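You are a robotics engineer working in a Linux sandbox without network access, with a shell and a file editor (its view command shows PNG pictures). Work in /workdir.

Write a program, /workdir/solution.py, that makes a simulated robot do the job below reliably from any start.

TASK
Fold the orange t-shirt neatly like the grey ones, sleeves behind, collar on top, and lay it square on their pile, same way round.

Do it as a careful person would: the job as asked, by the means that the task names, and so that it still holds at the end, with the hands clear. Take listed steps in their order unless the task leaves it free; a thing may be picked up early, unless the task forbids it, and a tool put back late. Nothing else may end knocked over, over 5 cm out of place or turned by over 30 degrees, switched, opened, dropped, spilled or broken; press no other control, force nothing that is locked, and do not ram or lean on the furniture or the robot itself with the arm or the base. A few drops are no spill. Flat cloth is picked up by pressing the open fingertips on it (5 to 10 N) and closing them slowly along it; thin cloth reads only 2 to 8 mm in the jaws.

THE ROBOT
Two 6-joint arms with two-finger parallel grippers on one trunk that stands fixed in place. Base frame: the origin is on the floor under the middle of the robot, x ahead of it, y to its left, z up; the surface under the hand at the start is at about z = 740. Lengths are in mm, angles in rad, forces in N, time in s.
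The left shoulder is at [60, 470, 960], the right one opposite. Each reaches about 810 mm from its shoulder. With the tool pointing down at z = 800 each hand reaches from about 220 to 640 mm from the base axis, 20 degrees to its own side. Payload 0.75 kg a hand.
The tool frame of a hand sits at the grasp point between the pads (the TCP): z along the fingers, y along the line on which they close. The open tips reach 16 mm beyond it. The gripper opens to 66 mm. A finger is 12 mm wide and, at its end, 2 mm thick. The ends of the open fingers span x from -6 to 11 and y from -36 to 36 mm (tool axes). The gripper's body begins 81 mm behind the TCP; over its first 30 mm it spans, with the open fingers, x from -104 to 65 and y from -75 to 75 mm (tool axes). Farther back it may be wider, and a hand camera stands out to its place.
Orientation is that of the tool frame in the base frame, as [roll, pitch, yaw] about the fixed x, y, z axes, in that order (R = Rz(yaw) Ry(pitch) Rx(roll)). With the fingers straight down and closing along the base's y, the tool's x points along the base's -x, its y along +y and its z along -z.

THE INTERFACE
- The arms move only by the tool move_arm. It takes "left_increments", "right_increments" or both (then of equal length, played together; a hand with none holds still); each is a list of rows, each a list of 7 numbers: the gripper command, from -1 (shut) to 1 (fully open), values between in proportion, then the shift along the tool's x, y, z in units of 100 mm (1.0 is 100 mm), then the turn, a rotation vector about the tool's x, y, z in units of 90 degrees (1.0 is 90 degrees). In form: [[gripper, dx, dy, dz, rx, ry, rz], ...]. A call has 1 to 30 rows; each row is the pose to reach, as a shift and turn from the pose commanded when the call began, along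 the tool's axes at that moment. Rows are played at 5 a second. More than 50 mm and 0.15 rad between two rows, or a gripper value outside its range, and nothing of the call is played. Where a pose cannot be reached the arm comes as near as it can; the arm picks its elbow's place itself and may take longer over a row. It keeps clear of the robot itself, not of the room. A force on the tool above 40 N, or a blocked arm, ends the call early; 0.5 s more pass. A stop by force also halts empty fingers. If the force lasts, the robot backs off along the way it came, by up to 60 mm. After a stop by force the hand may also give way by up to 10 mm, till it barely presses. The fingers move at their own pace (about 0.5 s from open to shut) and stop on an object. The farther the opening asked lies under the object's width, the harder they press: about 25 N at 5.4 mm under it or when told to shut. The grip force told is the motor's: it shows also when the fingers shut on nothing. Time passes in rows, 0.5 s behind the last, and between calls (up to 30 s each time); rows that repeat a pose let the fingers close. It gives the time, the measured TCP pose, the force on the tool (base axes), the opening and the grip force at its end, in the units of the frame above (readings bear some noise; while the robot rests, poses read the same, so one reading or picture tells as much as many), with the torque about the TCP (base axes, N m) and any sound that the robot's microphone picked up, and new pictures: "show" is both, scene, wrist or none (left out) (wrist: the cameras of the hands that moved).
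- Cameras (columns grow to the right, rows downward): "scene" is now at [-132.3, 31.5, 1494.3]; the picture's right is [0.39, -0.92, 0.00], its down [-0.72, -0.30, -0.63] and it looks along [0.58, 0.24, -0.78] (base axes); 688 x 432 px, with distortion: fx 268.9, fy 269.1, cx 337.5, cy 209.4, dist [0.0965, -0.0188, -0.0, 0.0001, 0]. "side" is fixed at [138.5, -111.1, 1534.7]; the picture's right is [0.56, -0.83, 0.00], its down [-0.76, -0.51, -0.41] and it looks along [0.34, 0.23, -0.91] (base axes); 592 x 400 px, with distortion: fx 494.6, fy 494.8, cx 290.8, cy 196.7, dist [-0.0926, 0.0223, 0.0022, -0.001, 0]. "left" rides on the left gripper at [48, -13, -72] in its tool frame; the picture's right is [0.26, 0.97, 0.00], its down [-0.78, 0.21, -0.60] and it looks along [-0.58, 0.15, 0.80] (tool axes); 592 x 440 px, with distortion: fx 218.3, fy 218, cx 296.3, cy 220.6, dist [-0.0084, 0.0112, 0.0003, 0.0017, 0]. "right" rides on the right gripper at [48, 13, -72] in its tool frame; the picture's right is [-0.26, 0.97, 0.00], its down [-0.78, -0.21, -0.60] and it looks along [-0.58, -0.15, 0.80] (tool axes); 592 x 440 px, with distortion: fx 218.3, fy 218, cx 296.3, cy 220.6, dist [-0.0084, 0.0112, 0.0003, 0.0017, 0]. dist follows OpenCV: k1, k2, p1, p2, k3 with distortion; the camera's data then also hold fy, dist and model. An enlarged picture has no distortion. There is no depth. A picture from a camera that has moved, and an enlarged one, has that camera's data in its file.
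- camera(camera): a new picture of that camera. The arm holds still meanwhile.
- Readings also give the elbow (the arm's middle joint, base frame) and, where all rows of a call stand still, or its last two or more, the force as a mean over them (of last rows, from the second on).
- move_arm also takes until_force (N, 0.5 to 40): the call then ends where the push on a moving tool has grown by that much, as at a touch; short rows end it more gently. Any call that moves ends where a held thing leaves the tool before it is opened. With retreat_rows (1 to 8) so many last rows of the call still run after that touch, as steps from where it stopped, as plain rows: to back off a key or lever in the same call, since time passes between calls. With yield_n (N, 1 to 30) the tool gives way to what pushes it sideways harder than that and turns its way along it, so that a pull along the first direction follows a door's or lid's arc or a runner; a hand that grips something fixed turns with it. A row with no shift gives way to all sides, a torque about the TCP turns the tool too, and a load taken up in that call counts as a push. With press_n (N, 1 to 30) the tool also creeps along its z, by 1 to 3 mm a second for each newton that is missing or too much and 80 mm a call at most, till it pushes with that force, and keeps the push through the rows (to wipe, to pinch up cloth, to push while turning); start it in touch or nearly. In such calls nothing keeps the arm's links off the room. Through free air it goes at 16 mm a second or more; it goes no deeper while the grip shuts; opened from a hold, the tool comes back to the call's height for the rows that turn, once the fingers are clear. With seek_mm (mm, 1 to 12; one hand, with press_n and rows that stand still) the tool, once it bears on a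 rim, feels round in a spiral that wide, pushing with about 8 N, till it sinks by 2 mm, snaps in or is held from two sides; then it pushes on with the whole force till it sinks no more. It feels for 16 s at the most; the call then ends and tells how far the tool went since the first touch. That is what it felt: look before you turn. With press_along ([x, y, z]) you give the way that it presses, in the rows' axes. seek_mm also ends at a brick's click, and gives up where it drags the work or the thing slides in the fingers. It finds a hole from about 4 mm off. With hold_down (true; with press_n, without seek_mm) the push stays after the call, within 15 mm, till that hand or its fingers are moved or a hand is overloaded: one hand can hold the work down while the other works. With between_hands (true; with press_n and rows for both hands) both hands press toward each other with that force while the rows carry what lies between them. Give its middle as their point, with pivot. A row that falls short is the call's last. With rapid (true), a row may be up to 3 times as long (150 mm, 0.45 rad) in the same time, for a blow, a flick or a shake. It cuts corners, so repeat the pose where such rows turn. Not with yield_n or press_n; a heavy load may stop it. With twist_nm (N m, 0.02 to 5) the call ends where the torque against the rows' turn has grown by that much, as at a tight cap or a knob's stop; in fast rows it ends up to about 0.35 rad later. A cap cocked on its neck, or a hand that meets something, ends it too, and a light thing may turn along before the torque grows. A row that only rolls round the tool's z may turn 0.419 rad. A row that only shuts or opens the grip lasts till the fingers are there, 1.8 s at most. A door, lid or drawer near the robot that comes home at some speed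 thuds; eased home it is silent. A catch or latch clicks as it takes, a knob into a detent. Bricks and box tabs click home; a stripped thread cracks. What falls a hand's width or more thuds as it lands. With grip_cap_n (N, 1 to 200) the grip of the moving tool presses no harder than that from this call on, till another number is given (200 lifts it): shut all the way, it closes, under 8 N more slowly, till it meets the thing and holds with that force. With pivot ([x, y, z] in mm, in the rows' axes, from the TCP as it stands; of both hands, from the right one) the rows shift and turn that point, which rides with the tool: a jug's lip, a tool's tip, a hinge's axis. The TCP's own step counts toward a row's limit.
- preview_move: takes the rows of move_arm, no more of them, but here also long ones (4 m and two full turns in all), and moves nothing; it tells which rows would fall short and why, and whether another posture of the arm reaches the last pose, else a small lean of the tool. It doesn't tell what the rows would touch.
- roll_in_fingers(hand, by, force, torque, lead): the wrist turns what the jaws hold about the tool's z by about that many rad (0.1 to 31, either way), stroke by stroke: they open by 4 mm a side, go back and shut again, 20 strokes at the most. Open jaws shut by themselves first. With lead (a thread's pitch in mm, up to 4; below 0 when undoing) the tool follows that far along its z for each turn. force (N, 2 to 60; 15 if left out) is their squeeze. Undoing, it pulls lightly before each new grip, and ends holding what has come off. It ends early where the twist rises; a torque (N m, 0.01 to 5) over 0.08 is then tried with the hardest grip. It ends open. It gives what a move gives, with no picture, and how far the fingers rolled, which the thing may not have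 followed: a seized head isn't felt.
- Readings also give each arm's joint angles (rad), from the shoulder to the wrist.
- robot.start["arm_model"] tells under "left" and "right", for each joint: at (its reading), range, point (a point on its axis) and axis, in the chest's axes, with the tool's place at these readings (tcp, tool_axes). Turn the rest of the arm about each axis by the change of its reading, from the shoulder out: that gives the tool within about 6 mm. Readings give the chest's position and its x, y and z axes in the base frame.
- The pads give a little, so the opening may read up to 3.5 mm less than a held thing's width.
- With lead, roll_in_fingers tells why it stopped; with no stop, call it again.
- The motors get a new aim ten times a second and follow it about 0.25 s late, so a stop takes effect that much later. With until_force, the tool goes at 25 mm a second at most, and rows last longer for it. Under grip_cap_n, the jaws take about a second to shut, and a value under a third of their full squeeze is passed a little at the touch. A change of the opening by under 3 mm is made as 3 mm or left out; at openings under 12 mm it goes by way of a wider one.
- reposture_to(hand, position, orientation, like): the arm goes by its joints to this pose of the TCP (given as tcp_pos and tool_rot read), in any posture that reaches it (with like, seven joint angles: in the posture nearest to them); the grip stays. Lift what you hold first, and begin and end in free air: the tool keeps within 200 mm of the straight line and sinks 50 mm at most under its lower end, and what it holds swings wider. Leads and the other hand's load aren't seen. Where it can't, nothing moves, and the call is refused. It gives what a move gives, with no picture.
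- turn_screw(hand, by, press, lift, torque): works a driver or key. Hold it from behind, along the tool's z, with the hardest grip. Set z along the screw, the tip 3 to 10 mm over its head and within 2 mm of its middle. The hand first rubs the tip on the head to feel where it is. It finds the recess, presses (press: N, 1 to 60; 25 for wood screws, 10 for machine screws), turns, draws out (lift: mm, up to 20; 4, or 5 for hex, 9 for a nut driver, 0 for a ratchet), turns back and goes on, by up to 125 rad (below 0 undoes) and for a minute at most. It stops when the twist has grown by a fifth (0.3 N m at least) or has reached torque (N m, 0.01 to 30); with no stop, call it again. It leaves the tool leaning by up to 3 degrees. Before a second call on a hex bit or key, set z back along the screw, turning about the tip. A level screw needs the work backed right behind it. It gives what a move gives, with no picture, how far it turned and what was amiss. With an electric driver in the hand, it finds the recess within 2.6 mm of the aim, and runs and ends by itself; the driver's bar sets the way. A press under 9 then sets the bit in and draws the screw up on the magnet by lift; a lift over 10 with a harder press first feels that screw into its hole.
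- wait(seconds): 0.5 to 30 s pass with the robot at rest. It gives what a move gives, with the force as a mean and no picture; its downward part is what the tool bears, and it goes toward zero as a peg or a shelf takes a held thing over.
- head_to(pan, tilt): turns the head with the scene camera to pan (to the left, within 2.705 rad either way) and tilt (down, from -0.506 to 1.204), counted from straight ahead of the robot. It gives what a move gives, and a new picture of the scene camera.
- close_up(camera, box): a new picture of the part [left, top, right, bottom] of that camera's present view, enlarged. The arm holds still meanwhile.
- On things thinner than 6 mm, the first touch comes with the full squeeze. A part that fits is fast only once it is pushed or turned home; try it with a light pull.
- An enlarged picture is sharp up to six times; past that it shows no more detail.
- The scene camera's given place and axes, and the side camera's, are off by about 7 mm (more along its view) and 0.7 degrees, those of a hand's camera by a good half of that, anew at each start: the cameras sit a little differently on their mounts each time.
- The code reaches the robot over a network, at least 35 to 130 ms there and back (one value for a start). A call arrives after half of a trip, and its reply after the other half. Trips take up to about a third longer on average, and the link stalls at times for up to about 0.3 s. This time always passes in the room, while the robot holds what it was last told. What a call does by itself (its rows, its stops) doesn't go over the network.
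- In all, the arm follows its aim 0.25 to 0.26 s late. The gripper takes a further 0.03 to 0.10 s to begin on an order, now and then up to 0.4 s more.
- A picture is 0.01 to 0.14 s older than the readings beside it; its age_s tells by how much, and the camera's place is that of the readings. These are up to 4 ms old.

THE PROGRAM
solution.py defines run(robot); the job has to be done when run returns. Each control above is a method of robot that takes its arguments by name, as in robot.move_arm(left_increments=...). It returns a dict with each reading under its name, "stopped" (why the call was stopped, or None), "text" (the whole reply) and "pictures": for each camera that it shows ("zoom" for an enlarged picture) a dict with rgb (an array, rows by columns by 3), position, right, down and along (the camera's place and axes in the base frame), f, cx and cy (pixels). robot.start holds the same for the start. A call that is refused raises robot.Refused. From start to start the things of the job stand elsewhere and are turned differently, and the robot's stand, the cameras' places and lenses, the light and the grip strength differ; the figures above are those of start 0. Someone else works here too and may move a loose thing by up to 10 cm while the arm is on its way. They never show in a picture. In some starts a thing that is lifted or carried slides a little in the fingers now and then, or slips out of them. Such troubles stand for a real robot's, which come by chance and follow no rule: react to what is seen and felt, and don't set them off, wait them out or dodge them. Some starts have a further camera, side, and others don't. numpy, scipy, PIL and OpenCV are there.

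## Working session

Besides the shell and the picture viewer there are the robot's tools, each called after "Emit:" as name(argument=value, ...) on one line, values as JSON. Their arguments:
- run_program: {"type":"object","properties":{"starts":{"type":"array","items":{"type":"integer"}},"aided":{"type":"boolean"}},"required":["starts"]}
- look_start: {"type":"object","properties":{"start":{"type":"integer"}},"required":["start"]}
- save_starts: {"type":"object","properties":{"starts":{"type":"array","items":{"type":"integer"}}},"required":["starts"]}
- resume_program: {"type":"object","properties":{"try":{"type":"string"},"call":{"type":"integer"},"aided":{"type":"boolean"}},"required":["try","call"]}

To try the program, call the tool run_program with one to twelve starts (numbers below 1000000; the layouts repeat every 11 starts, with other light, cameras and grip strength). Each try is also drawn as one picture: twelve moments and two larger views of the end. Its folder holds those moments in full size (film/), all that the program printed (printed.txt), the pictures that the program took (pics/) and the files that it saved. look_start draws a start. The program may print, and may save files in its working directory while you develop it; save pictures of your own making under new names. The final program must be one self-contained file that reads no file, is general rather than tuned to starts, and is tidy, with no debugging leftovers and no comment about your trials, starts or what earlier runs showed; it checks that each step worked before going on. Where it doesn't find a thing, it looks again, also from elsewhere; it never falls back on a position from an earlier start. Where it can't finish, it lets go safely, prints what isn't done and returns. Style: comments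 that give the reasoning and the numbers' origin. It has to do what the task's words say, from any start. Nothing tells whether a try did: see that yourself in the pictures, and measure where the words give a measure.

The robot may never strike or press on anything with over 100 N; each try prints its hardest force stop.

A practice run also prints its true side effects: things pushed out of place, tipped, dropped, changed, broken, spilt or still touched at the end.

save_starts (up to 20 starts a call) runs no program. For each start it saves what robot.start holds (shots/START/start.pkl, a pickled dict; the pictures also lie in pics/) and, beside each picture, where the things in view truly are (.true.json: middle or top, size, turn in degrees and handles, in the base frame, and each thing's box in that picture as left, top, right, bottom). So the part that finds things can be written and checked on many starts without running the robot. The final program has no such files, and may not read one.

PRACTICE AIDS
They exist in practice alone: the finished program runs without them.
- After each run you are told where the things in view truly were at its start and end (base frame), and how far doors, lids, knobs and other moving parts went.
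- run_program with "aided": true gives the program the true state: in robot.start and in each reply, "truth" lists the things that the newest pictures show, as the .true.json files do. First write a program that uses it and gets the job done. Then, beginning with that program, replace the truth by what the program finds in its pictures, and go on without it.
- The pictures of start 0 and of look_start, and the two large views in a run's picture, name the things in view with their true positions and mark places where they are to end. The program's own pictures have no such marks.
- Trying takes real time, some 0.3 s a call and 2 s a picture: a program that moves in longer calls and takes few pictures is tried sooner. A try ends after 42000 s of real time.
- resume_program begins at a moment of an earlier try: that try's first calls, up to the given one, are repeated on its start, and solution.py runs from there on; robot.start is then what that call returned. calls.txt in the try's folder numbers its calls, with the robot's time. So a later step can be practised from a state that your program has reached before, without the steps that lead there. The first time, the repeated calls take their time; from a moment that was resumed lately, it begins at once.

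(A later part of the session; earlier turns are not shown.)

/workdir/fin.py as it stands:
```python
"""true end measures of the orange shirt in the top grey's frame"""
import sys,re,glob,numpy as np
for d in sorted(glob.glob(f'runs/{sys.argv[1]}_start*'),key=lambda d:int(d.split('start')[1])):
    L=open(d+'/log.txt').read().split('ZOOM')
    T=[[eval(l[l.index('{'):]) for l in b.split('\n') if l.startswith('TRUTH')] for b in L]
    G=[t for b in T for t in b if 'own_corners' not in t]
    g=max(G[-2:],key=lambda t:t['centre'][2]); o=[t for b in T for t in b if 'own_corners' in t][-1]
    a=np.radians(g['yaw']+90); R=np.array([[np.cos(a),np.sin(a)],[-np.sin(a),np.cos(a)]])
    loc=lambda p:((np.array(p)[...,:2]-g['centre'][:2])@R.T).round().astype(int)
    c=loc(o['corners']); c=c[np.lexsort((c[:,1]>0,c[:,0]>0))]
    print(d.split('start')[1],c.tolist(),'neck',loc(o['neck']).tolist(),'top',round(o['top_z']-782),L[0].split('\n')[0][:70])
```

Emit:
run_program(starts=[206,207,208,209,210,211,212,213,214,215,216,220], aided=true)

```text
start 206: the program ran to its end; ended at 209 s after 123 calls; force stops 0; side effects: none; picture: runs/034_start206/film.png
truly, at the start (base frame, mm): orange t-shirt middle [455.0, -37.0, 742.0], its own corners (two of the hem, then the upper outer ends) [[222.0, -202.0, 742.0], [225.0, 131.0, 742.0], [572.0, 214.0, 743.0], [568.0, -290.0, 743.0]], the middle of its top edge [658.0, -38.0, 742.0], 100% lying open; folded grey t-shirt middle [345.0, 372.0, 771.0], turned -86.0 degrees; folded grey t-shirt middle [357.0, 378.0, 750.0], turned -89.0 degrees
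truly, at the end (base frame, mm): orange t-shirt middle [329.0, 371.0, 793.0], its own corners (two of the hem, then the upper outer ends) [[409.0, 408.0, 790.0], [411.0, 345.0, 790.0], [364.0, 400.0, 792.0], [377.0, 345.0, 789.0]], the middle of its top edge [440.0, 377.0, 783.0], 29% lying open; folded grey t-shirt middle [345.0, 372.0, 771.0], turned -86.0 degrees; folded grey t-shirt middle [357.0, 378.0, 750.0], turned -89.0 degrees
Done. The folded shirt lies on the pile: 219 x 197 mm, turned by 1 degrees, its corners from -10 to 8 mm beyond the edges of the pile.

start 207: the program ran to its end; ended at 201 s after 112 calls; force stops 0; side effects: none; picture: runs/034_start207/film.png
truly, at the start (base frame, mm): orange t-shirt middle [486.0, 80.0, 742.0], its own corners (two of the hem, then the upper outer ends) [[262.0, -96.0, 742.0], [248.0, 236.0, 742.0], [590.0, 337.0, 743.0], [612.0, -167.0, 743.0]], the middle of its top edge [689.0, 89.0, 742.0], 100% lying open; folded grey t-shirt middle [361.0, 460.0, 771.0], turned -86.0 degrees; folded grey t-shirt middle [374.0, 466.0, 750.0], turned -89.0 degrees
truly, at the end (base frame, mm): orange t-shirt middle [346.0, 451.0, 793.0], its own corners (two of the hem, then the upper outer ends) [[435.0, 497.0, 790.0], [429.0, 429.0, 791.0], [376.0, 496.0, 787.0], [373.0, 409.0, 797.0]], the middle of its top edge [449.0, 453.0, 790.0], 27% lying open; folded grey t-shirt middle [361.0, 460.0, 771.0], turned -86.0 degrees; folded grey t-shirt middle [374.0, 466.0, 750.0], turned -89.0 degrees
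Done. The folded shirt lies on the pile: 214 x 185 mm, turned by -2 degrees, its corners from -17 to 13 mm beyond the edges of the pile.

start 208: the program ran to its end; ended at 202 s after 121 calls; force stops 0; side effects: none; picture: runs/034_start208/film.png
truly, at the start (base frame, mm): orange t-shirt middle [440.0, -12.0, 742.0], its own corners (two of the hem, then the upper outer ends) [[205.0, -174.0, 742.0], [212.0, 159.0, 742.0], [560.0, 238.0, 743.0], [550.0, -267.0, 743.0]], the middle of its top edge [643.0, -16.0, 742.0], 100% lying open; folded grey t-shirt middle [335.0, 375.0, 771.0], turned -89.0 degrees; folded grey t-shirt middle [345.0, 379.0, 750.0], turned -91.0 degrees
truly, at the end (base frame, mm): orange t-shirt middle [329.0, 371.0, 794.0], its own corners (two of the hem, then the upper outer ends) [[422.0, 385.0, 792.0], [410.0, 347.0, 792.0], [362.0, 406.0, 796.0], [326.0, 387.0, 786.0]], the middle of its top edge [431.0, 357.0, 787.0], 26% lying open; folded grey t-shirt middle [335.0, 375.0, 771.0], turned -89.0 degrees; folded grey t-shirt middle [345.0, 379.0, 750.0], turned -91.0 degrees
Not done: the folded shirt is on the pile, but not square on it: 215 x 180 mm, turned by -10 degrees, its corners from -30 to 18 mm beyond the edges of the pile.

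start 209: the program ran to its end; ended at 199 s after 117 calls; force stops 0; side effects: none; picture: runs/034_start209/film.png
truly, at the start (base frame, mm): orange t-shirt middle [443.0, 36.0, 742.0], its own corners (two of the hem, then the upper outer ends) [[205.0, -121.0, 742.0], [218.0, 211.0, 742.0], [568.0, 283.0, 743.0], [548.0, -221.0, 743.0]], the middle of its top edge [646.0, 28.0, 742.0], 100% lying open; folded grey t-shirt middle [369.0, 414.0, 771.0], turned -87.0 degrees; folded grey t-shirt middle [380.0, 419.0, 750.0], turned -90.0 degrees
truly, at the end (base frame, mm): orange t-shirt middle [361.0, 401.0, 793.0], its own corners (two of the hem, then the upper outer ends) [[433.0, 440.0, 790.0], [440.0, 370.0, 790.0], [419.0, 440.0, 794.0], [389.0, 375.0, 793.0]], the middle of its top edge [470.0, 415.0, 783.0], 27% lying open; folded grey t-shirt middle [369.0, 414.0, 771.0], turned -87.0 degrees; folded grey t-shirt middle [380.0, 419.0, 750.0], turned -90.0 degrees
Not done: the folded shirt is on the pile, but not square on it: 223 x 198 mm, turned by 3 degrees, its corners from -15 to 23 mm beyond the edges of the pile.

start 210: the program ran to its end; ended at 221 s after 110 calls; force stops 0; side effects: none; picture: runs/034_start210/film.png
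truly, at the start (base frame, mm): orange t-shirt middle [436.0, 63.0, 742.0], its own corners (two of the hem, then the upper outer ends) [[223.0, -126.0, 742.0], [189.0, 205.0, 742.0], [525.0, 325.0, 743.0], [576.0, -177.0, 743.0]], the middle of its top edge [638.0, 83.0, 742.0], 100% lying open; folded grey t-shirt middle [364.0, 461.0, 771.0], turned -87.0 degrees; folded grey t-shirt middle [375.0, 467.0, 750.0], turned -90.0 degrees
truly, at the end (base frame, mm): orange t-shirt middle [352.0, 467.0, 793.0], its own corners (two of the hem, then the upper outer ends) [[414.0, 505.0, 793.0], [429.0, 447.0, 790.0], [385.0, 505.0, 792.0], [387.0, 446.0, 793.0]], the middle of its top edge [462.0, 479.0, 783.0], 29% lying open; folded grey t-shirt middle [364.0, 461.0, 771.0], turned -87.0 degrees; folded grey t-shirt middle [375.0, 467.0, 750.0], turned -90.0 degrees
Not done: the folded shirt is on the pile, but not square on it: 223 x 194 mm, turned by 4 degrees, its corners from -14 to 18 mm beyond the edges of the pile.

start 211: the program ran to its end; ended at 201 s after 115 calls; force stops 0; side effects: none; picture: runs/034_start211/film.png
truly, at the start (base frame, mm): orange t-shirt middle [445.0, -40.0, 742.0], its own corners (two of the hem, then the upper outer ends) [[223.0, -219.0, 742.0], [205.0, 114.0, 742.0], [546.0, 219.0, 743.0], [574.0, -285.0, 743.0]], the middle of its top edge [648.0, -28.0, 742.0], 100% lying open; folded grey t-shirt middle [362.0, 358.0, 771.0], turned -88.0 degrees; folded grey t-shirt middle [373.0, 363.0, 750.0], turned -90.0 degrees
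truly, at the end (base frame, mm): orange t-shirt middle [353.0, 355.0, 793.0], its own corners (two of the hem, then the upper outer ends) [[431.0, 397.0, 790.0], [436.0, 331.0, 794.0], [386.0, 399.0, 795.0], [388.0, 332.0, 786.0]], the middle of its top edge [460.0, 355.0, 784.0], 28% lying open; folded grey t-shirt middle [362.0, 358.0, 771.0], turned -88.0 degrees; folded grey t-shirt middle [373.0, 363.0, 750.0], turned -90.0 degrees
Done. The folded shirt lies on the pile: 218 x 188 mm, turned by 3 degrees, its corners from -11 to 7 mm beyond the edges of the pile.

start 212: the program ran to its end; ended at 207 s after 118 calls; force stops 0; side effects: none; picture: runs/034_start212/film.png
truly, at the start (base frame, mm): orange t-shirt middle [428.0, 32.0, 742.0], its own corners (two of the hem, then the upper outer ends) [[190.0, -125.0, 742.0], [204.0, 208.0, 742.0], [554.0, 279.0, 743.0], [532.0, -225.0, 743.0]], the middle of its top edge [631.0, 23.0, 742.0], 100% lying open; folded grey t-shirt middle [332.0, 424.0, 771.0], turned -89.0 degrees; folded grey t-shirt middle [342.0, 427.0, 750.0], turned -92.0 degrees
truly, at the end (base frame, mm): orange t-shirt middle [316.0, 422.0, 794.0], its own corners (two of the hem, then the upper outer ends) [[404.0, 441.0, 790.0], [405.0, 404.0, 792.0], [360.0, 467.0, 791.0], [343.0, 377.0, 795.0]], the middle of its top edge [416.0, 416.0, 789.0], 25% lying open; folded grey t-shirt middle [332.0, 424.0, 771.0], turned -89.0 degrees; folded grey t-shirt middle [342.0, 427.0, 750.0], turned -92.0 degrees
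Done. The folded shirt lies on the pile: 217 x 174 mm, turned by -3 degrees, its corners from -15 to 2 mm beyond the edges of the pile.

start 213: the program ran to its end; ended at 189 s after 113 calls; force stops 0; side effects: none; picture: runs/034_start213/film.png
truly, at the start (base frame, mm): orange t-shirt middle [418.0, 38.0, 742.0], its own corners (two of the hem, then the upper outer ends) [[190.0, -133.0, 742.0], [183.0, 200.0, 742.0], [528.0, 293.0, 743.0], [538.0, -212.0, 743.0]], the middle of its top edge [621.0, 42.0, 742.0], 100% lying open; folded grey t-shirt middle [373.0, 429.0, 771.0], turned -87.0 degrees; folded grey t-shirt middle [384.0, 435.0, 750.0], turned -90.0 degrees
truly, at the end (base frame, mm): orange t-shirt middle [356.0, 425.0, 793.0], its own corners (two of the hem, then the upper outer ends) [[441.0, 481.0, 791.0], [441.0, 407.0, 790.0], [395.0, 461.0, 787.0], [386.0, 385.0, 795.0]], the middle of its top edge [461.0, 443.0, 785.0], 28% lying open; folded grey t-shirt middle [373.0, 429.0, 771.0], turned -87.0 degrees; folded grey t-shirt middle [384.0, 435.0, 750.0], turned -90.0 degrees
Done. The folded shirt lies on the pile: 229 x 193 mm, turned by 2 degrees, its corners from -10 to 10 mm beyond the edges of the pile.

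start 214: the program ran to its end; ended at 203 s after 122 calls; force stops 0; side effects: none; picture: runs/034_start214/film.png
truly, at the start (base frame, mm): orange t-shirt middle [428.0, 31.0, 742.0], its own corners (two of the hem, then the upper outer ends) [[187.0, -121.0, 742.0], [208.0, 211.0, 742.0], [558.0, 275.0, 743.0], [527.0, -228.0, 743.0]], the middle of its top edge [631.0, 18.0, 742.0], 100% lying open; folded grey t-shirt middle [336.0, 409.0, 771.0], turned -91.0 degrees; folded grey t-shirt middle [346.0, 410.0, 750.0], turned -94.0 degrees
truly, at the end (base frame, mm): orange t-shirt middle [321.0, 417.0, 793.0], its own corners (two of the hem, then the upper outer ends) [[402.0, 470.0, 790.0], [420.0, 384.0, 794.0], [342.0, 469.0, 789.0], [345.0, 388.0, 792.0]], the middle of its top edge [426.0, 415.0, 789.0], 27% lying open; folded grey t-shirt middle [336.0, 409.0, 771.0], turned -91.0 degrees; folded grey t-shirt middle [346.0, 410.0, 750.0], turned -94.0 degrees
Not done: the folded shirt is on the pile, but not square on it: 222 x 196 mm, turned by 5 degrees, its corners from -15 to 19 mm beyond the edges of the pile.

start 215: the program ran to its end; ended at 200 s after 110 calls; force stops 0; side effects: none; picture: runs/034_start215/film.png
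truly, at the start (base frame, mm): orange t-shirt middle [444.0, 75.0, 742.0], its own corners (two of the hem, then the upper outer ends) [[204.0, -80.0, 742.0], [221.0, 253.0, 742.0], [572.0, 321.0, 743.0], [546.0, -183.0, 743.0]], the middle of its top edge [647.0, 64.0, 742.0], 100% lying open; folded grey t-shirt middle [385.0, 475.0, 771.0], turned -89.0 degrees; folded grey t-shirt middle [395.0, 479.0, 750.0], turned -91.0 degrees
truly, at the end (base frame, mm): orange t-shirt middle [370.0, 480.0, 787.0], its own corners (two of the hem, then the upper outer ends) [[440.0, 503.0, 762.0], [442.0, 474.0, 761.0], [404.0, 527.0, 787.0], [412.0, 427.0, 795.0]], the middle of its top edge [458.0, 485.0, 744.0], 24% lying open; folded grey t-shirt middle [295.0, 465.0, 771.0], turned -84.0 degrees; folded grey t-shirt middle [325.0, 476.0, 750.0], turned -86.0 degrees
Not done: the folded shirt is on the pile, but not square on it: 183 x 174 mm, turned by -2 degrees, its corners from -48 to 2 mm beyond the edges of the pile.

start 216: the program ran to its end; ended at 233 s after 126 calls; force stops 0; side effects: none; picture: runs/034_start216/film.png
truly, at the start (base frame, mm): orange t-shirt middle [418.0, -24.0, 742.0], its own corners (two of the hem, then the upper outer ends) [[184.0, -187.0, 742.0], [189.0, 146.0, 742.0], [537.0, 226.0, 743.0], [529.0, -278.0, 743.0]], the middle of its top edge [621.0, -27.0, 742.0], 100% lying open; folded grey t-shirt middle [342.0, 379.0, 771.0], turned -87.0 degrees; folded grey t-shirt middle [353.0, 384.0, 750.0], turned -90.0 degrees
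truly, at the end (base frame, mm): orange t-shirt middle [340.0, 389.0, 792.0], its own corners (two of the hem, then the upper outer ends) [[433.0, 428.0, 790.0], [420.0, 357.0, 795.0], [372.0, 419.0, 792.0], [373.0, 369.0, 793.0]], the middle of its top edge [446.0, 403.0, 786.0], 29% lying open; folded grey t-shirt middle [342.0, 379.0, 771.0], turned -87.0 degrees; folded grey t-shirt middle [353.0, 384.0, 750.0], turned -90.0 degrees
Done. The folded shirt lies on the pile: 223 x 193 mm, turned by -2 degrees, its corners from -15 to 14 mm beyond the edges of the pile.

start 220: the program ran to its end; ended at 189 s after 113 calls; force stops 0; side effects: none; picture: runs/034_start220/film.png
truly, at the start (base frame, mm): orange t-shirt middle [443.0, 36.0, 742.0], its own corners (two of the hem, then the upper outer ends) [[205.0, -121.0, 742.0], [218.0, 211.0, 742.0], [568.0, 283.0, 743.0], [548.0, -221.0, 743.0]], the middle of its top edge [646.0, 28.0, 742.0], 100% lying open; folded grey t-shirt middle [369.0, 414.0, 771.0], turned -87.0 degrees; folded grey t-shirt middle [380.0, 419.0, 750.0], turned -90.0 degrees
truly, at the end (base frame, mm): orange t-shirt middle [356.0, 412.0, 794.0], its own corners (two of the hem, then the upper outer ends) [[436.0, 461.0, 791.0], [439.0, 388.0, 796.0], [386.0, 408.0, 787.0], [392.0, 374.0, 800.0]], the middle of its top edge [461.0, 430.0, 783.0], 27% lying open; folded grey t-shirt middle [364.0, 414.0, 771.0], turned -88.0 degrees; folded grey t-shirt middle [380.0, 419.0, 750.0], turned -90.0 degrees
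Done. The folded shirt lies on the pile: 218 x 195 mm, turned by 2 degrees, its corners from -10 to 7 mm beyond the edges of the pile.
```

```bash
cd /workdir; python m7.py 034 206,207,208,209,210,211 'axis:-1:747,packet:-1:760,placed:-1:800,centred:-1:800,final:-1:800' 150,140 5 tmp/a.png 1750;  python m7.py 034 212,213,214,215,216,220 'axis:-1:747,packet:-1:760,placed:-1:800,centred:-1:800,final:-1:800' 150,140 5 tmp/b.png 1750; python fin.py 034; python slv.py 034 | cut -c1-6,64-; grep -E "^   hem|CUT|MISSED|INTERR" runs/034_*/log.txt | cut -c15-150
```

```text
206 [[-112, -87], [-117, 87], [84, -101], [86, 102]] neck [95, -2] top 36 {}
207 [[-113, -96], [-105, 85], [84, -99], [89, 88]] neck [87, -13] top 39 {}
208 [[-113, -77], [-89, 88], [78, -100], [106, 64]] neck [96, -20] top 37 {}
209 [[-107, -95], [-103, 80], [98, -96], [88, 86]] neck [101, -4] top 34 {}
210 [[-103, -90], [-120, 90], [104, -81], [87, 113]] neck [99, 13] top 31 {}
211 [[-99, -101], [-111, 88], [96, -94], [86, 100]] neck [98, -6] top 34 {}
212 [[-120, -78], [-108, 88], [76, -99], [88, 79]] neck [84, -9] top 34 {}
213 [[-118, -86], [-122, 81], [86, -88], [75, 100]] neck [89, 9] top 38 {}
214 [[-106, -93], [-116, 87], [93, -80], [75, 111]] neck [90, 8] top 35 {}
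215 [[-26, -70], [-9, 91], [170, -82], [170, 93]] neck [164, 3] top 34 {}
216 [[-92, -79], [-95, 101], [96, -84], [102, 108]] neck [105, 19] top 38 {}
220 [[-99, -92], [-113, 73], [104, -81], [85, 104]] neck [97, 13] top 35 {}
206  1 -90,-37  -80, 40 n  2 | l: 28,  37, -51  40, -27, -42 | p: 30,  24  38, -29 n -3
207 -1 -94,-44  -93, 46 n  4 | l: 47,  37, -53  44, -48, -47 | p: 24,  39  16, -40 n -4
208  1 -99,-34  -89, 46 n  1 | l: 36,  35, -67  49, -38, -49 | p: 23,  39 -10,  20 n  4
209 -1 -80,-46  -98, 32 n -6 | l: 55,  25, -35  34, -41, -59 | p: 45,  31  20, -31 n  2
210 -1 -90,-42  -94, 32 n  5 | l: 61,  31, -41  45, -31, -50 | p: 24,  30  24, -22 n -4
211  1 -91,-47  -90, 43 n  4 | l: 23,  50, -60  56, -23, -53 | p: 27,  38  28, -22 n -7
212 -1 -89,-49  -93, 56 n -1 | l: 52,  32, -39  28, -59, -44 | p: 35,  43  29, -39 n  3
213 -1 -88,-37 -101, 45 n -4 | l: 55,  27, -43  45, -52, -57 | p: 35,  27  19, -45 n  2
214 -1-107,-48 -102, 34 n  8 | l: 58,  50, -53  39, -24, -58 | p: 22,  50  21, -27 n -8
215 -1 -93,-53  -89, 53 n  3 | l: 60,  33, -47  28, -65, -42 | p: 28,  39  30, -53 n -2
216  1 -92,-24  -97, 39 n -9 | l: 36,  14, -59  45, -44, -57 | p: 21,  23  22, -24 n 10
220 -1 -88,-54 -101, 52 n -3 | l: 70,  30, -28  31, -55, -54 | p: 16,  -4  17, -42 n  1
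206/log.txt:   hem 285 93 sides [(103, np.float64(11.0)), (0, 0)] grasp 54
207/log.txt:   hem 271 77 sides [(30, np.float64(-13.0)), (23, np.float64(-11.0))] grasp 56
208/log.txt:   hem 289 110 sides [(42, np.float64(-7.0)), (37, np.float64(-3.0))] grasp 52
209/log.txt:   hem 276 43 sides [(0, 0), (101, np.float64(5.0))] grasp 53
210/log.txt:   hem 294 107 sides [(27, np.float64(-4.0)), (102, np.float64(-2.0))] grasp 53
211/log.txt:   hem 275 95 sides [(103, np.float64(-1.0)), (19, np.float64(5.0))] grasp 56
212/log.txt:   hem 282 105 sides [(50, np.float64(-7.0)), (43, np.float64(-8.0))] grasp 55
212/log.txt:CUT None ["left hand out of reach, approached as far as the arm can: row 3 (row 3: the arm would meet the robot's body; shor
212/log.txt:CUT None ["left hand out of reach, approached as far as the arm can: row 1 (row 1: the arm would meet the robot's body; shor
212/log.txt:CUT None ["left hand out of reach, approached as far as the arm can: row 1 (row 1: the arm would meet the robot's body; shor
212/log.txt:CUT None ["left hand out of reach, approached as far as the arm can: row 1 (row 1: the arm would meet the robot's body; shor
213/log.txt:   hem 270 110 sides [(45, np.float64(3.0)), (64, np.float64(5.0))] grasp 58
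214/log.txt:   hem 269 62 sides [(0, 0), (62, np.float64(4.0))] grasp 53
214/log.txt:CUT None ["left hand out of reach, approached as far as the arm can: row 4 (row 4: the arm would meet the robot's body; shor
214/log.txt:CUT None ["left hand out of reach, approached as far as the arm can: row 1 (row 1: the arm would meet the robot's body; shor
215/log.txt:   hem 285 76 sides [(12, np.float64(-10.0)), (70, np.float64(-10.0))] grasp 53
216/log.txt:   hem 289 112 sides [(29, np.float64(-7.0)), (20, np.float64(-8.0))] grasp 51
220/log.txt:   hem 285 48 sides [(0, 0), (101, np.float64(3.0))] grasp 55
```

View /workdir/tmp/a.png

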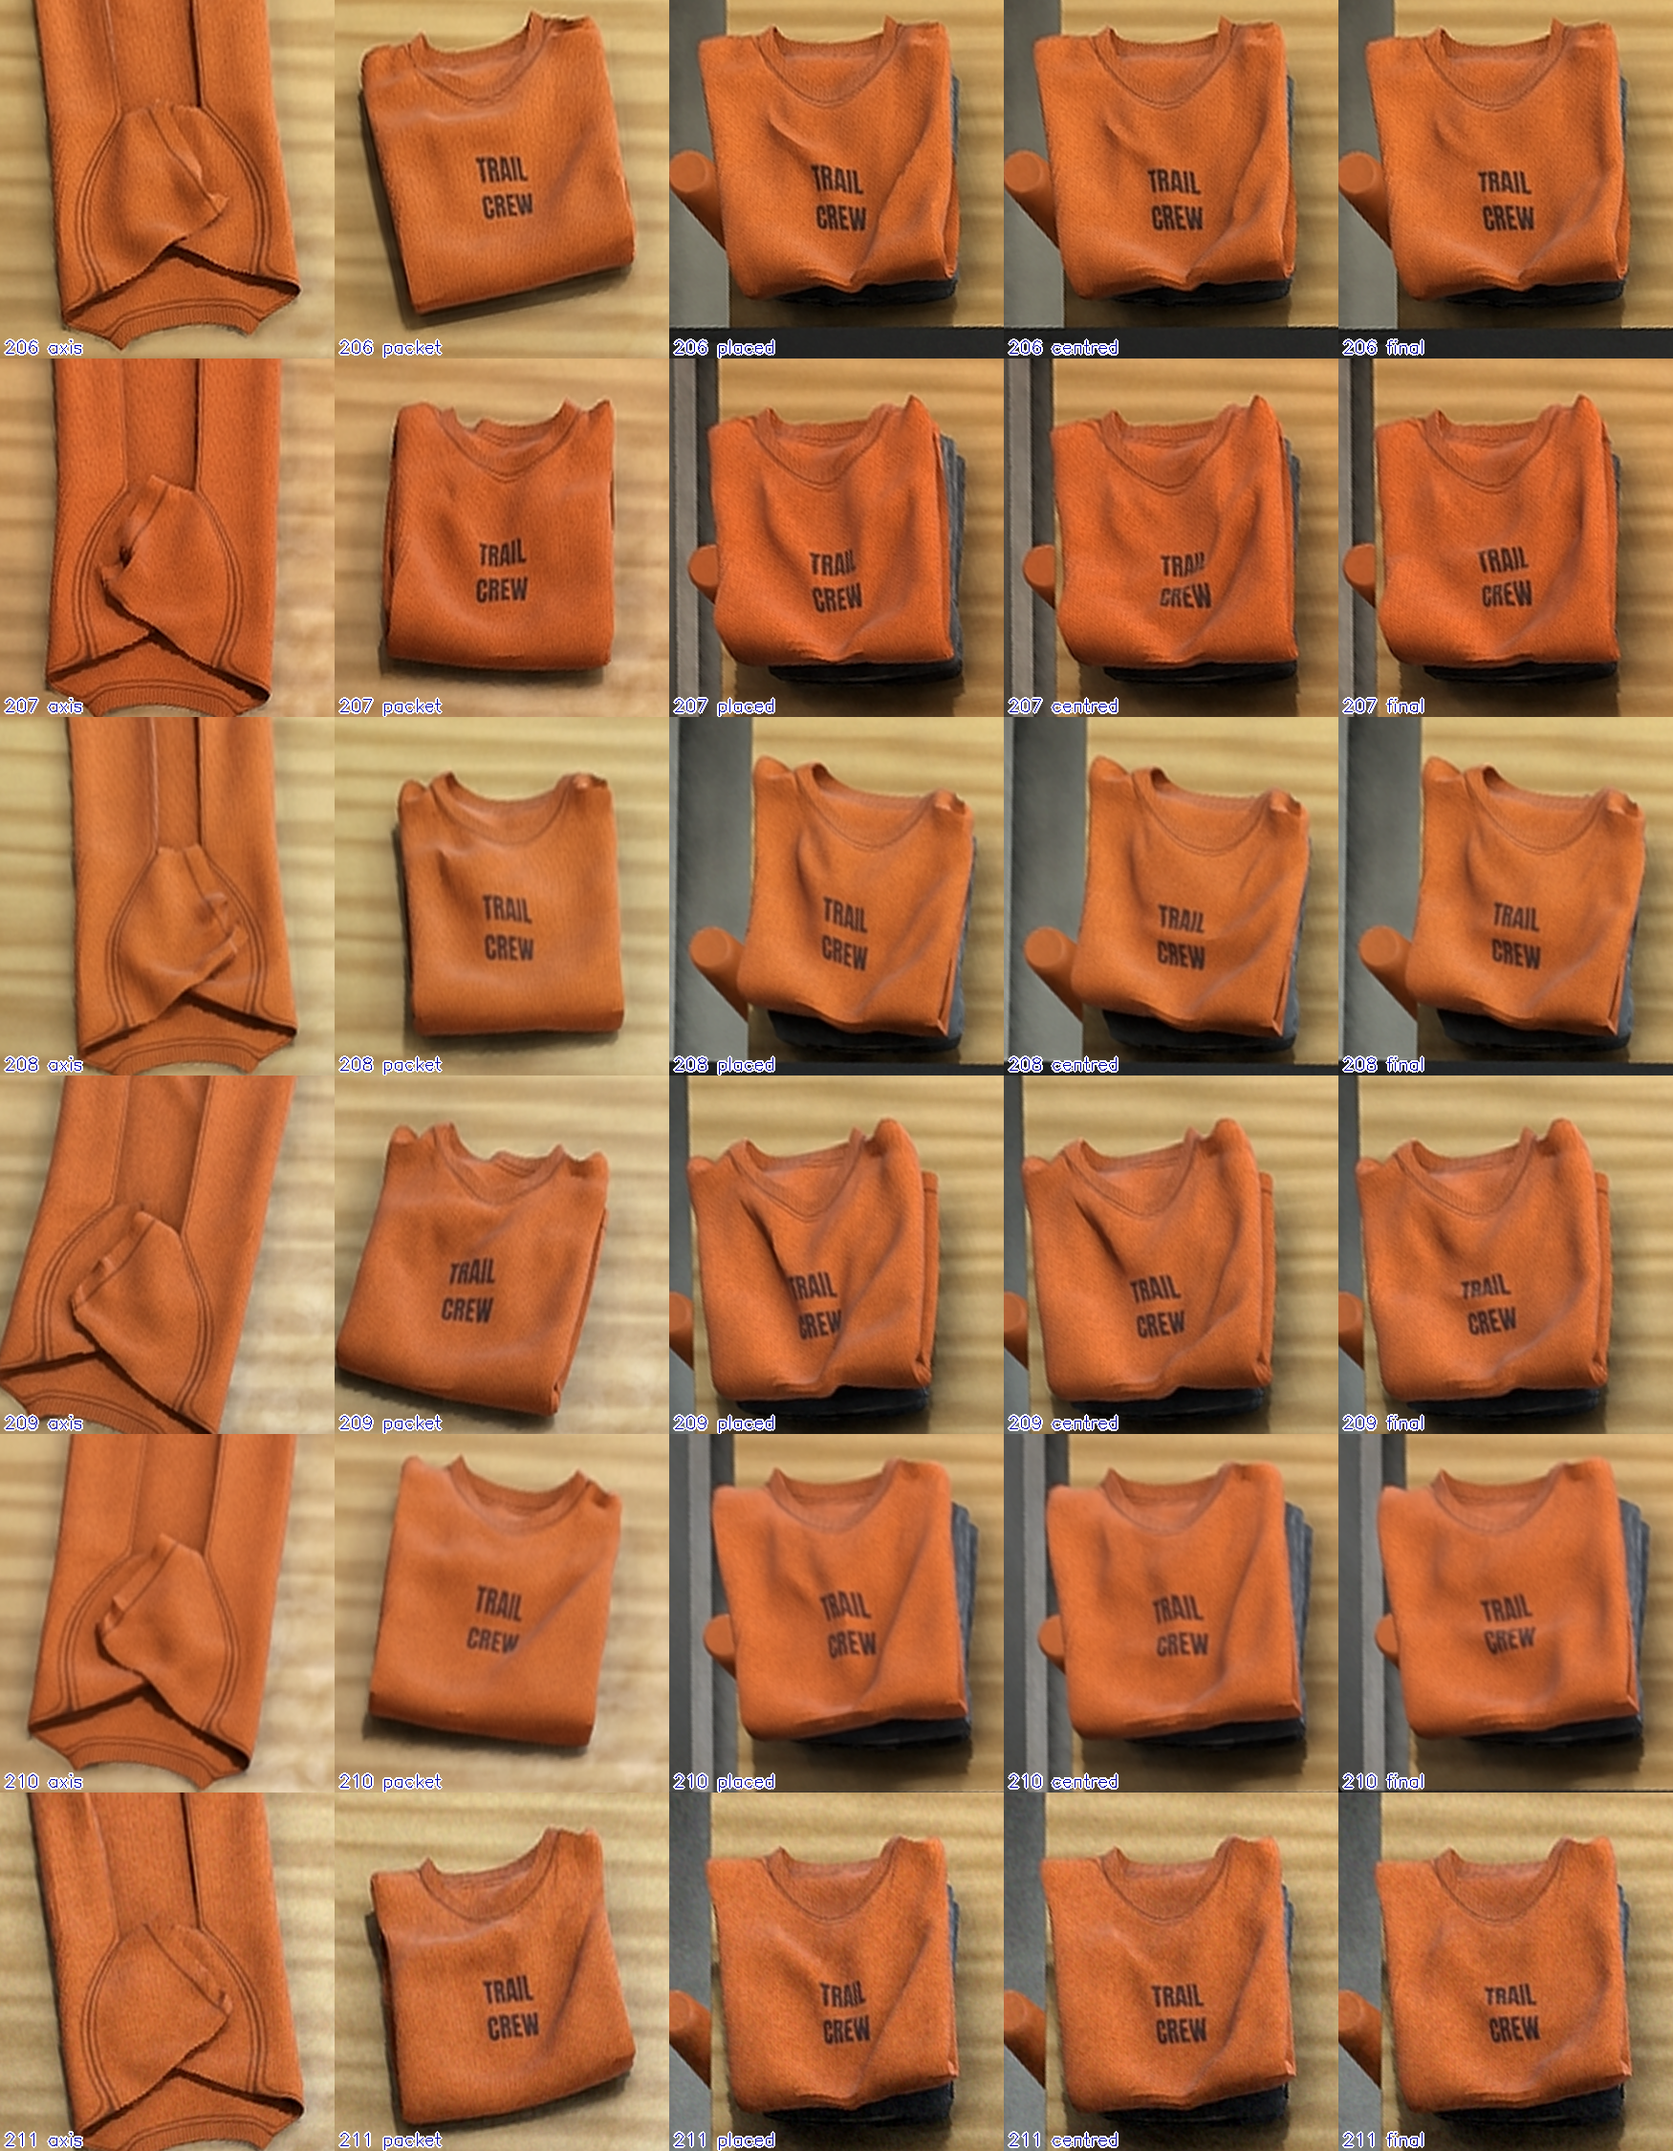

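View /workdir/tmp/b.png

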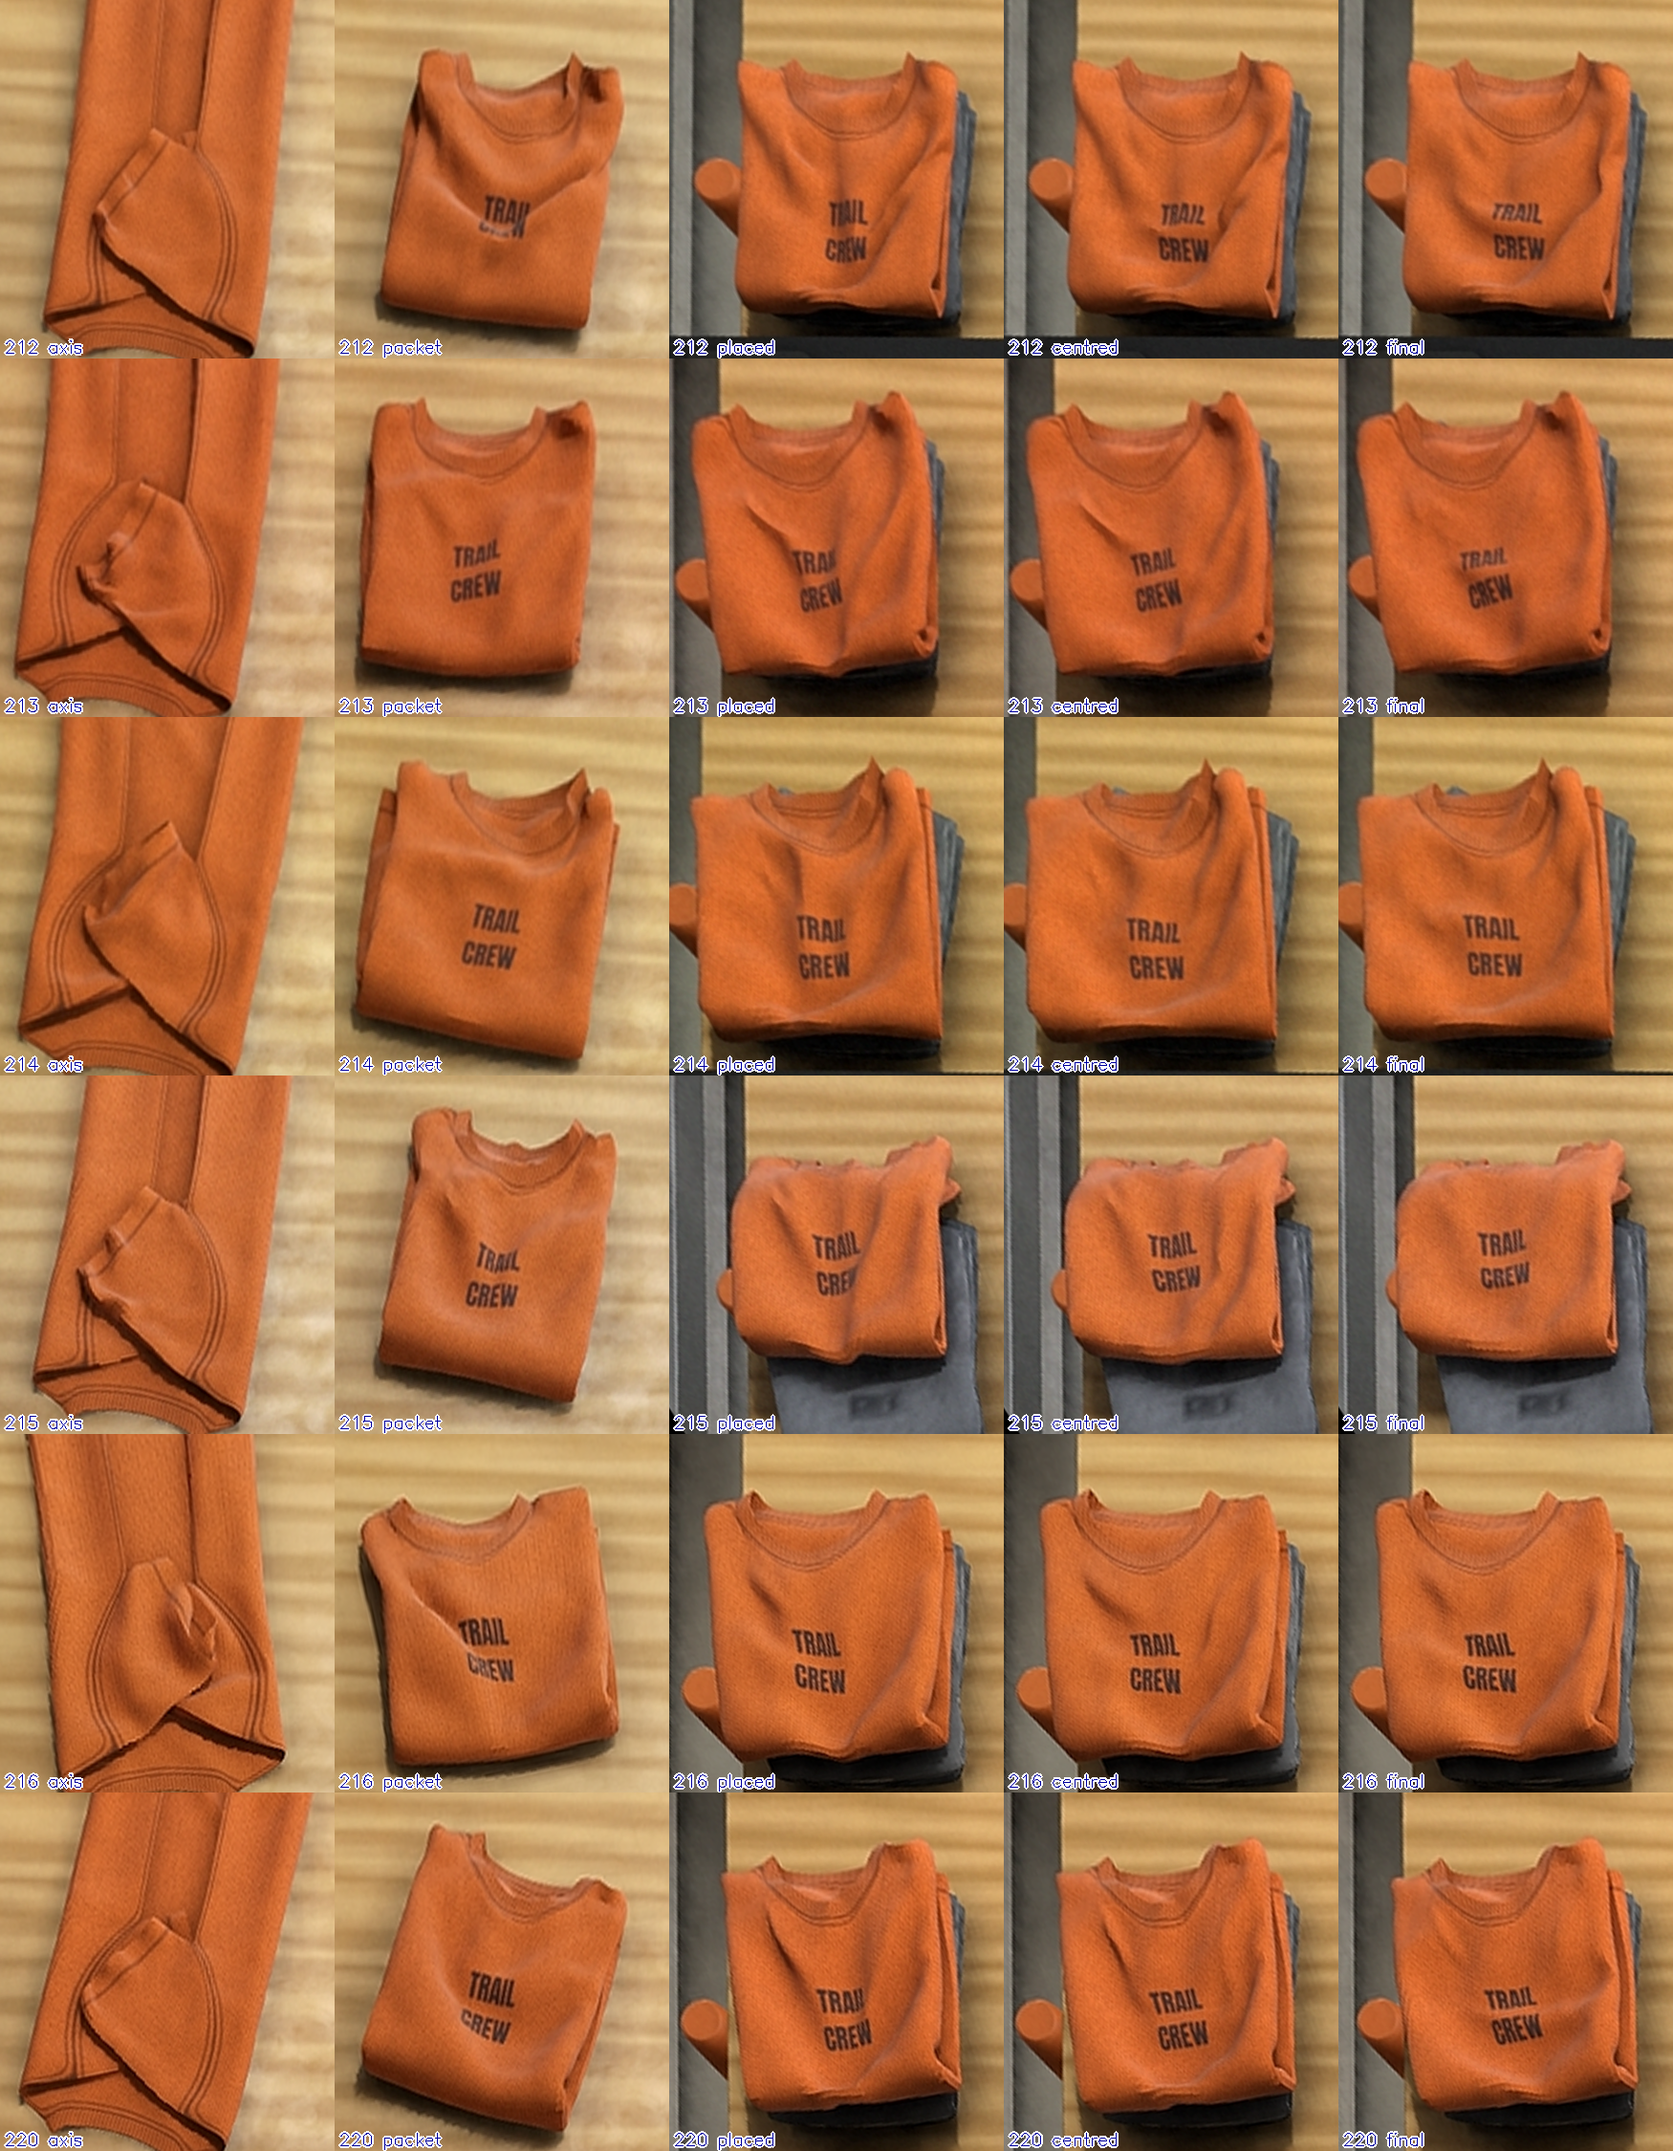

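```bash
cd /workdir; for s in 215 208; do awk '/^packet/{n++} n>=2' runs/034_start$s/log.txt | grep -v -E "^ZOOM|TRUTH orange|750.0\]" | cut -c1-135 | sed -n 1,42p; echo; done
```

```text
packet F(482,-51,-9.5) 228x173
TRUTH folded grey {'centre': [385.0, 475.0, 771.0], 'yaw': -89.0}
shifted F(482,-51,-9.5) 228x173 pile F(375,476,1.3) 95 -529
hover      t=136.1 l p=[483.7 -52.6 783.4] e=[ 2.1 -1.7  4.5] tilt=27 F=[ 0.5 -1.8  1.9] w=66.0 ff=0.1
   changed 0
press      t=138.1 l p=[485.2 -53.2 754.7] e=[ 4.8 -3.3 11.8] tilt=28 F=[-1.1  1.6  8. ] w=66.0 ff=0.1
trim       t=139.2 l p=[485.1 -53.2 754.5] e=[ 4.7 -3.2  9.5] tilt=28 F=[ 0.1 -0.2  7.6] w=66.0 ff=0.2
trim       t=140.4 l p=[485.1 -53.1 754.4] e=[ 4.7 -3.1  7.5] tilt=28 F=[ 1.4 -2.1  7.2] w=66.0 ff=0.0
shift      t=146.5 l p=[655.8 256.9 755.4] e=[  1.7 -11.2   8.5] tilt=28 F=[-7.4  0.4  6.5] w=66.0 ff=0.0
shift      t=150.9 l p=[671.5 477.7 755. ] e=[  4.  -13.9   8.1] tilt=28 F=[-6.7 -2.8  7.1] w=66.0 ff=0.2
rise       t=152.3 l p=[628.5 487.2 835. ] e=[  1.   -3.  -11.9] tilt=26 F=[ 6.6  0.5 -2.2] w=66.0 ff=0.1
park       t=154.5 l p=[334.2 538.5 997.4] e=[ 4.2 -1.5 -2.6] tilt=1 F=[5.3 1.2 0.7] w=66.0 ff=0.1
TRUTH folded grey {'centre': [385.0, 475.0, 771.0], 'yaw': -89.0}
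shifted F(662,484,-1.0) 234x184 pile F(375,476,1.2) 287 3
hover      t=158.7 l p=[552.1 485.9 787.2] e=[ 3.5 -0.6  5.6] tilt=10 F=[2.2 0.5 3.1] w=54.8 ff=0.1
TRUTH folded grey {'centre': [385.0, 475.0, 771.0], 'yaw': -89.0}
   changed 0
   offset left 6 -5 0.993 11216
press      t=160.6 l p=[551.6 485.9 745.7] e=[-0.9 -0.9  2. ] tilt=10 F=[-4.7  0.   2.2] w=54.8 ff=0.0
trim       t=161.8 l p=[552.5 485.7 744.7] e=[ 0.  -1.1  4.4] tilt=10 F=[-5.9  0.8  6.8] w=55.0 ff=1.4
   offset left 3 -20 0.983 9703
   miss left [-0.7  0.8  0. ]
pinch      t=164.8 l p=[577.7 484.2 769.7] e=[ -4.3  -2.  -12.9] tilt=8 F=[ 1.4  0.9 -3.7] w=4.8 ff=4.7
   pinched at 30.6728432469222 -0.755396580113939
draw_onto  t=167.3 l p=[483.4 481.4 835.4] e=[ 0.2 -0.7 -5.6] tilt=14 F=[ 5.7  0.6 -3.4] w=4.8 ff=4.2
draw_onto  t=171.5 l p=[278.8 476.3 804.1] e=[ 5.4 -1.5  3.1] tilt=4 F=[1.4 0.2 1.8] w=4.8 ff=4.3
release    t=174.3 l p=[255.2 476.3 957.5] e=[-2.2 -1.2 -4.2] tilt=5 F=[-0.1  0.7 -3.5] w=31.6 ff=0.1
park       t=177.2 l p=[328.9 539.  998.7] e=[-1.1 -1.  -1.3] tilt=1 F=[-3.6 -1.3 -1.6] w=65.6 ff=0.0
aside [-6.6 -2.8  0. ]
TRUTH folded grey {'centre': [295.0, 465.0, 771.0], 'yaw': -84.0}
placed F(354,482,-0.5) 186x181 [-21.6   6.2] -1.6968830370831172
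smooth     t=180.1 l p=[298.3 475.9 793.8] e=[ 4.6 -1.3  4.8] tilt=1 F=[ 1.1 -0.3  2.5] w=25.6 ff=0.1
smooth     t=182.6 l p=[291.6 475.3 855.4] e=[-2.2 -1.9 -3.6] tilt=1 F=[ 0.5  0.4 -3.5] w=66.0 ff=0.0
smooth     t=184.6 l p=[339.7 476.2 792.1] e=[ 5.9 -1.9  3.1] tilt=1 F=[ 0.4 -0.1  4.2] w=26.0 ff=0.3
smooth     t=187.0 l p=[331.1 477.1 852.9] e=[-2.6 -1.  -6.1] tilt=1 F=[ 0.3 -1.  -3.9] w=66.0 ff=0.1
park       t=188.3 l p=[328.6 537.7 992.5] e=[-1.4 -2.3 -7.5] tilt=1 F=[ 0.1 -0.6 -2.4] w=66.0 ff=0.1
aside [-6.6 -2.8  0. ]
TRUTH folded grey {'centre': [295.0, 465.0, 771.0], 'yaw': -84.0}
centred F(354,482,-0.5) 186x181
smooth     t=191.1 l p=[348.9 439.5 795.4] e=[ 4.4 -1.8  3.4] tilt=1 F=[ 1.  -0.2  2.9] w=46.4 ff=0.0
smooth     t=193.5 l p=[342.1 431.9 857.4] e=[-2.6  0.6 -4.6] tilt=1 F=[ 0.  -0.5 -3.9] w=66.0 ff=0.0
smooth     t=195.7 l p=[346.8 514.5 793.9] e=[ 3.8 -0.8  1.9] tilt=1 F=[0.7 0.6 3.2] w=46.0 ff=0.0

packet F(489,36,3.0) 224x183
TRUTH folded grey {'centre': [335.0, 375.0, 771.0], 'yaw': -89.0}
shifted F(488,36,3.0) 224x183 pile F(336,372,0.9) 147 -338
hover      t=138.9 l p=[489.9  33.2 784.1] e=[ 1.5 -3.1  6.8] tilt=16 F=[ 1.2 -0.9  2.4] w=65.6 ff=0.2
TRUTH folded grey {'centre': [335.0, 375.0, 771.0], 'yaw': -89.0}
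   changed 0
press      t=140.8 l p=[491.2  32.4 753.6] e=[ 3.7 -5.8 13.5] tilt=17 F=[-0.7  0.3  9.2] w=65.6 ff=0.0
trim       t=142.0 l p=[491.   32.8 753.5] e=[ 3.5 -5.5 10.4] tilt=17 F=[-3.8  4.2  8.9] w=65.6 ff=0.1
trim       t=143.1 l p=[490.9  32.9 753.5] e=[ 3.4 -5.4  7.6] tilt=17 F=[ 1.3 -1.1  7.7] w=65.6 ff=0.0
trim       t=144.3 l p=[490.4  33.5 754. ] e=[ 2.9 -4.7  6.2] tilt=17 F=[-1.9  1.8  6.4] w=65.6 ff=0.1
shift      t=147.8 l p=[611.1 152.2 754.3] e=[ -1.9 -11.4   6.6] tilt=17 F=[-7.   2.2  5.6] w=65.6 ff=0.0
shift      t=152.0 l p=[632.6 363.4 753.2] e=[  3.3 -22.1   5.4] tilt=17 F=[ 5.3 -3.9  7.5] w=65.6 ff=0.1
rise       t=153.4 l p=[591.  385.8 834.5] e=[  1.2  -5.6 -13.2] tilt=16 F=[ 7.8 -1.3 -2.8] w=65.6 ff=0.0
park       t=155.5 l p=[333.6 537.2 995.3] e=[ 3.6 -2.8 -4.7] tilt=1 F=[5.2 1.  1.3] w=65.6 ff=0.1
TRUTH folded grey {'centre': [335.0, 375.0, 771.0], 'yaw': -89.0}
shifted F(628,370,1.5) 228x186 pile F(335,372,0.9) 292 -7
hover      t=159.6 l p=[520.3 364.7 786.1] e=[ 2.9 -2.3  4.4] tilt=10 F=[ 1.7 -0.2  3. ] w=52.8 ff=0.0
TRUTH folded grey {'centre': [335.0, 375.0, 771.0], 'yaw': -89.0}
   changed 0
   offset left -1 0 0.996 11366
press      t=161.6 l p=[517.1 365.7 747.5] e=[ 2.5 -2.7  3.1] tilt=10 F=[-0.1  0.   2.4] w=52.8 ff=0.0
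trim       t=162.7 l p=[517.4 365.2 745.5] e=[ 2.8 -3.2  4.4] tilt=10 F=[-1.6  0.8  6.3] w=52.8 ff=0.3
   offset left -2 -27 0.989 9837
   miss left [-2.8  1.7  0. ]
pinch      t=165.8 l p=[537.7 367.2 769. ] e=[ -6.4  -2.  -14.4] tilt=8 F=[ 1.3 -0.4 -4.7] w=4.8 ff=2.5
   pinched at 32.705067445198694 -1.794000111698395
draw_onto  t=168.3 l p=[437.1 376.6 835.6] e=[-0.1 -0.6 -5.4] tilt=14 F=[ 5.6 -1.5 -1.8] w=4.8 ff=2.5
draw_onto  t=172.5 l p=[238.1 371.5 804.4] e=[ 5.5 -2.5  3.4] tilt=4 F=[ 1.  -0.1  3. ] w=5.0 ff=3.0
release    t=175.3 l p=[214.  373.2 956.5] e=[-2.6 -0.5 -5.3] tilt=5 F=[ 1.5 -0.2 -3.7] w=32.0 ff=0.1
park       t=178.2 l p=[327.3 537.6 996.4] e=[-2.7 -2.4 -3.6] tilt=1 F=[-4.3 -1.7 -1.8] w=66.0 ff=0.0
aside [1.8 6.8 0. ]
TRUTH folded grey {'centre': [335.0, 375.0, 771.0], 'yaw': -89.0}
placed F(341,372,-8.0) 220x187 [ 5.8 -0.4] -8.89706715644457
smooth     t=181.4 l p=[286.3 365.8 792.8] e=[ 5.5 -2.4  3.8] tilt=1 F=[ 0.9 -0.1  3.5] w=26.0 ff=0.0
smooth     t=184.0 l p=[278.7 368.6 854.2] e=[-2.1  0.4 -4.8] tilt=1 F=[ 0.  -0.4 -4.1] w=66.0 ff=0.1
smooth     t=185.9 l p=[326.2 364.9 792.8] e=[ 5.4 -3.9  3.8] tilt=1 F=[0.3 0.3 6.1] w=26.0 ff=0.1
smooth     t=188.5 l p=[318.  367.9 853.7] e=[-2.9 -0.9 -5.3] tilt=1 F=[ 0.4  0.2 -2.8] w=66.0 ff=0.1
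park       t=190.1 l p=[326.8 537.5 994.2] e=[-3.2 -2.5 -5.8] tilt=1 F=[-1.5 -0.4 -2.7] w=66.0 ff=0.0
aside [1.8 6.8 0. ]
TRUTH folded grey {'centre': [335.0, 375.0, 771.0], 'yaw': -89.0}
centred F(341,372,-8.0) 220x187
smooth     t=193.3 l p=[334.1 328.2 796.2] e=[ 2.7 -3.8  4.2] tilt=1 F=[ 0.8 -0.8  3.1] w=46.0 ff=0.6
```

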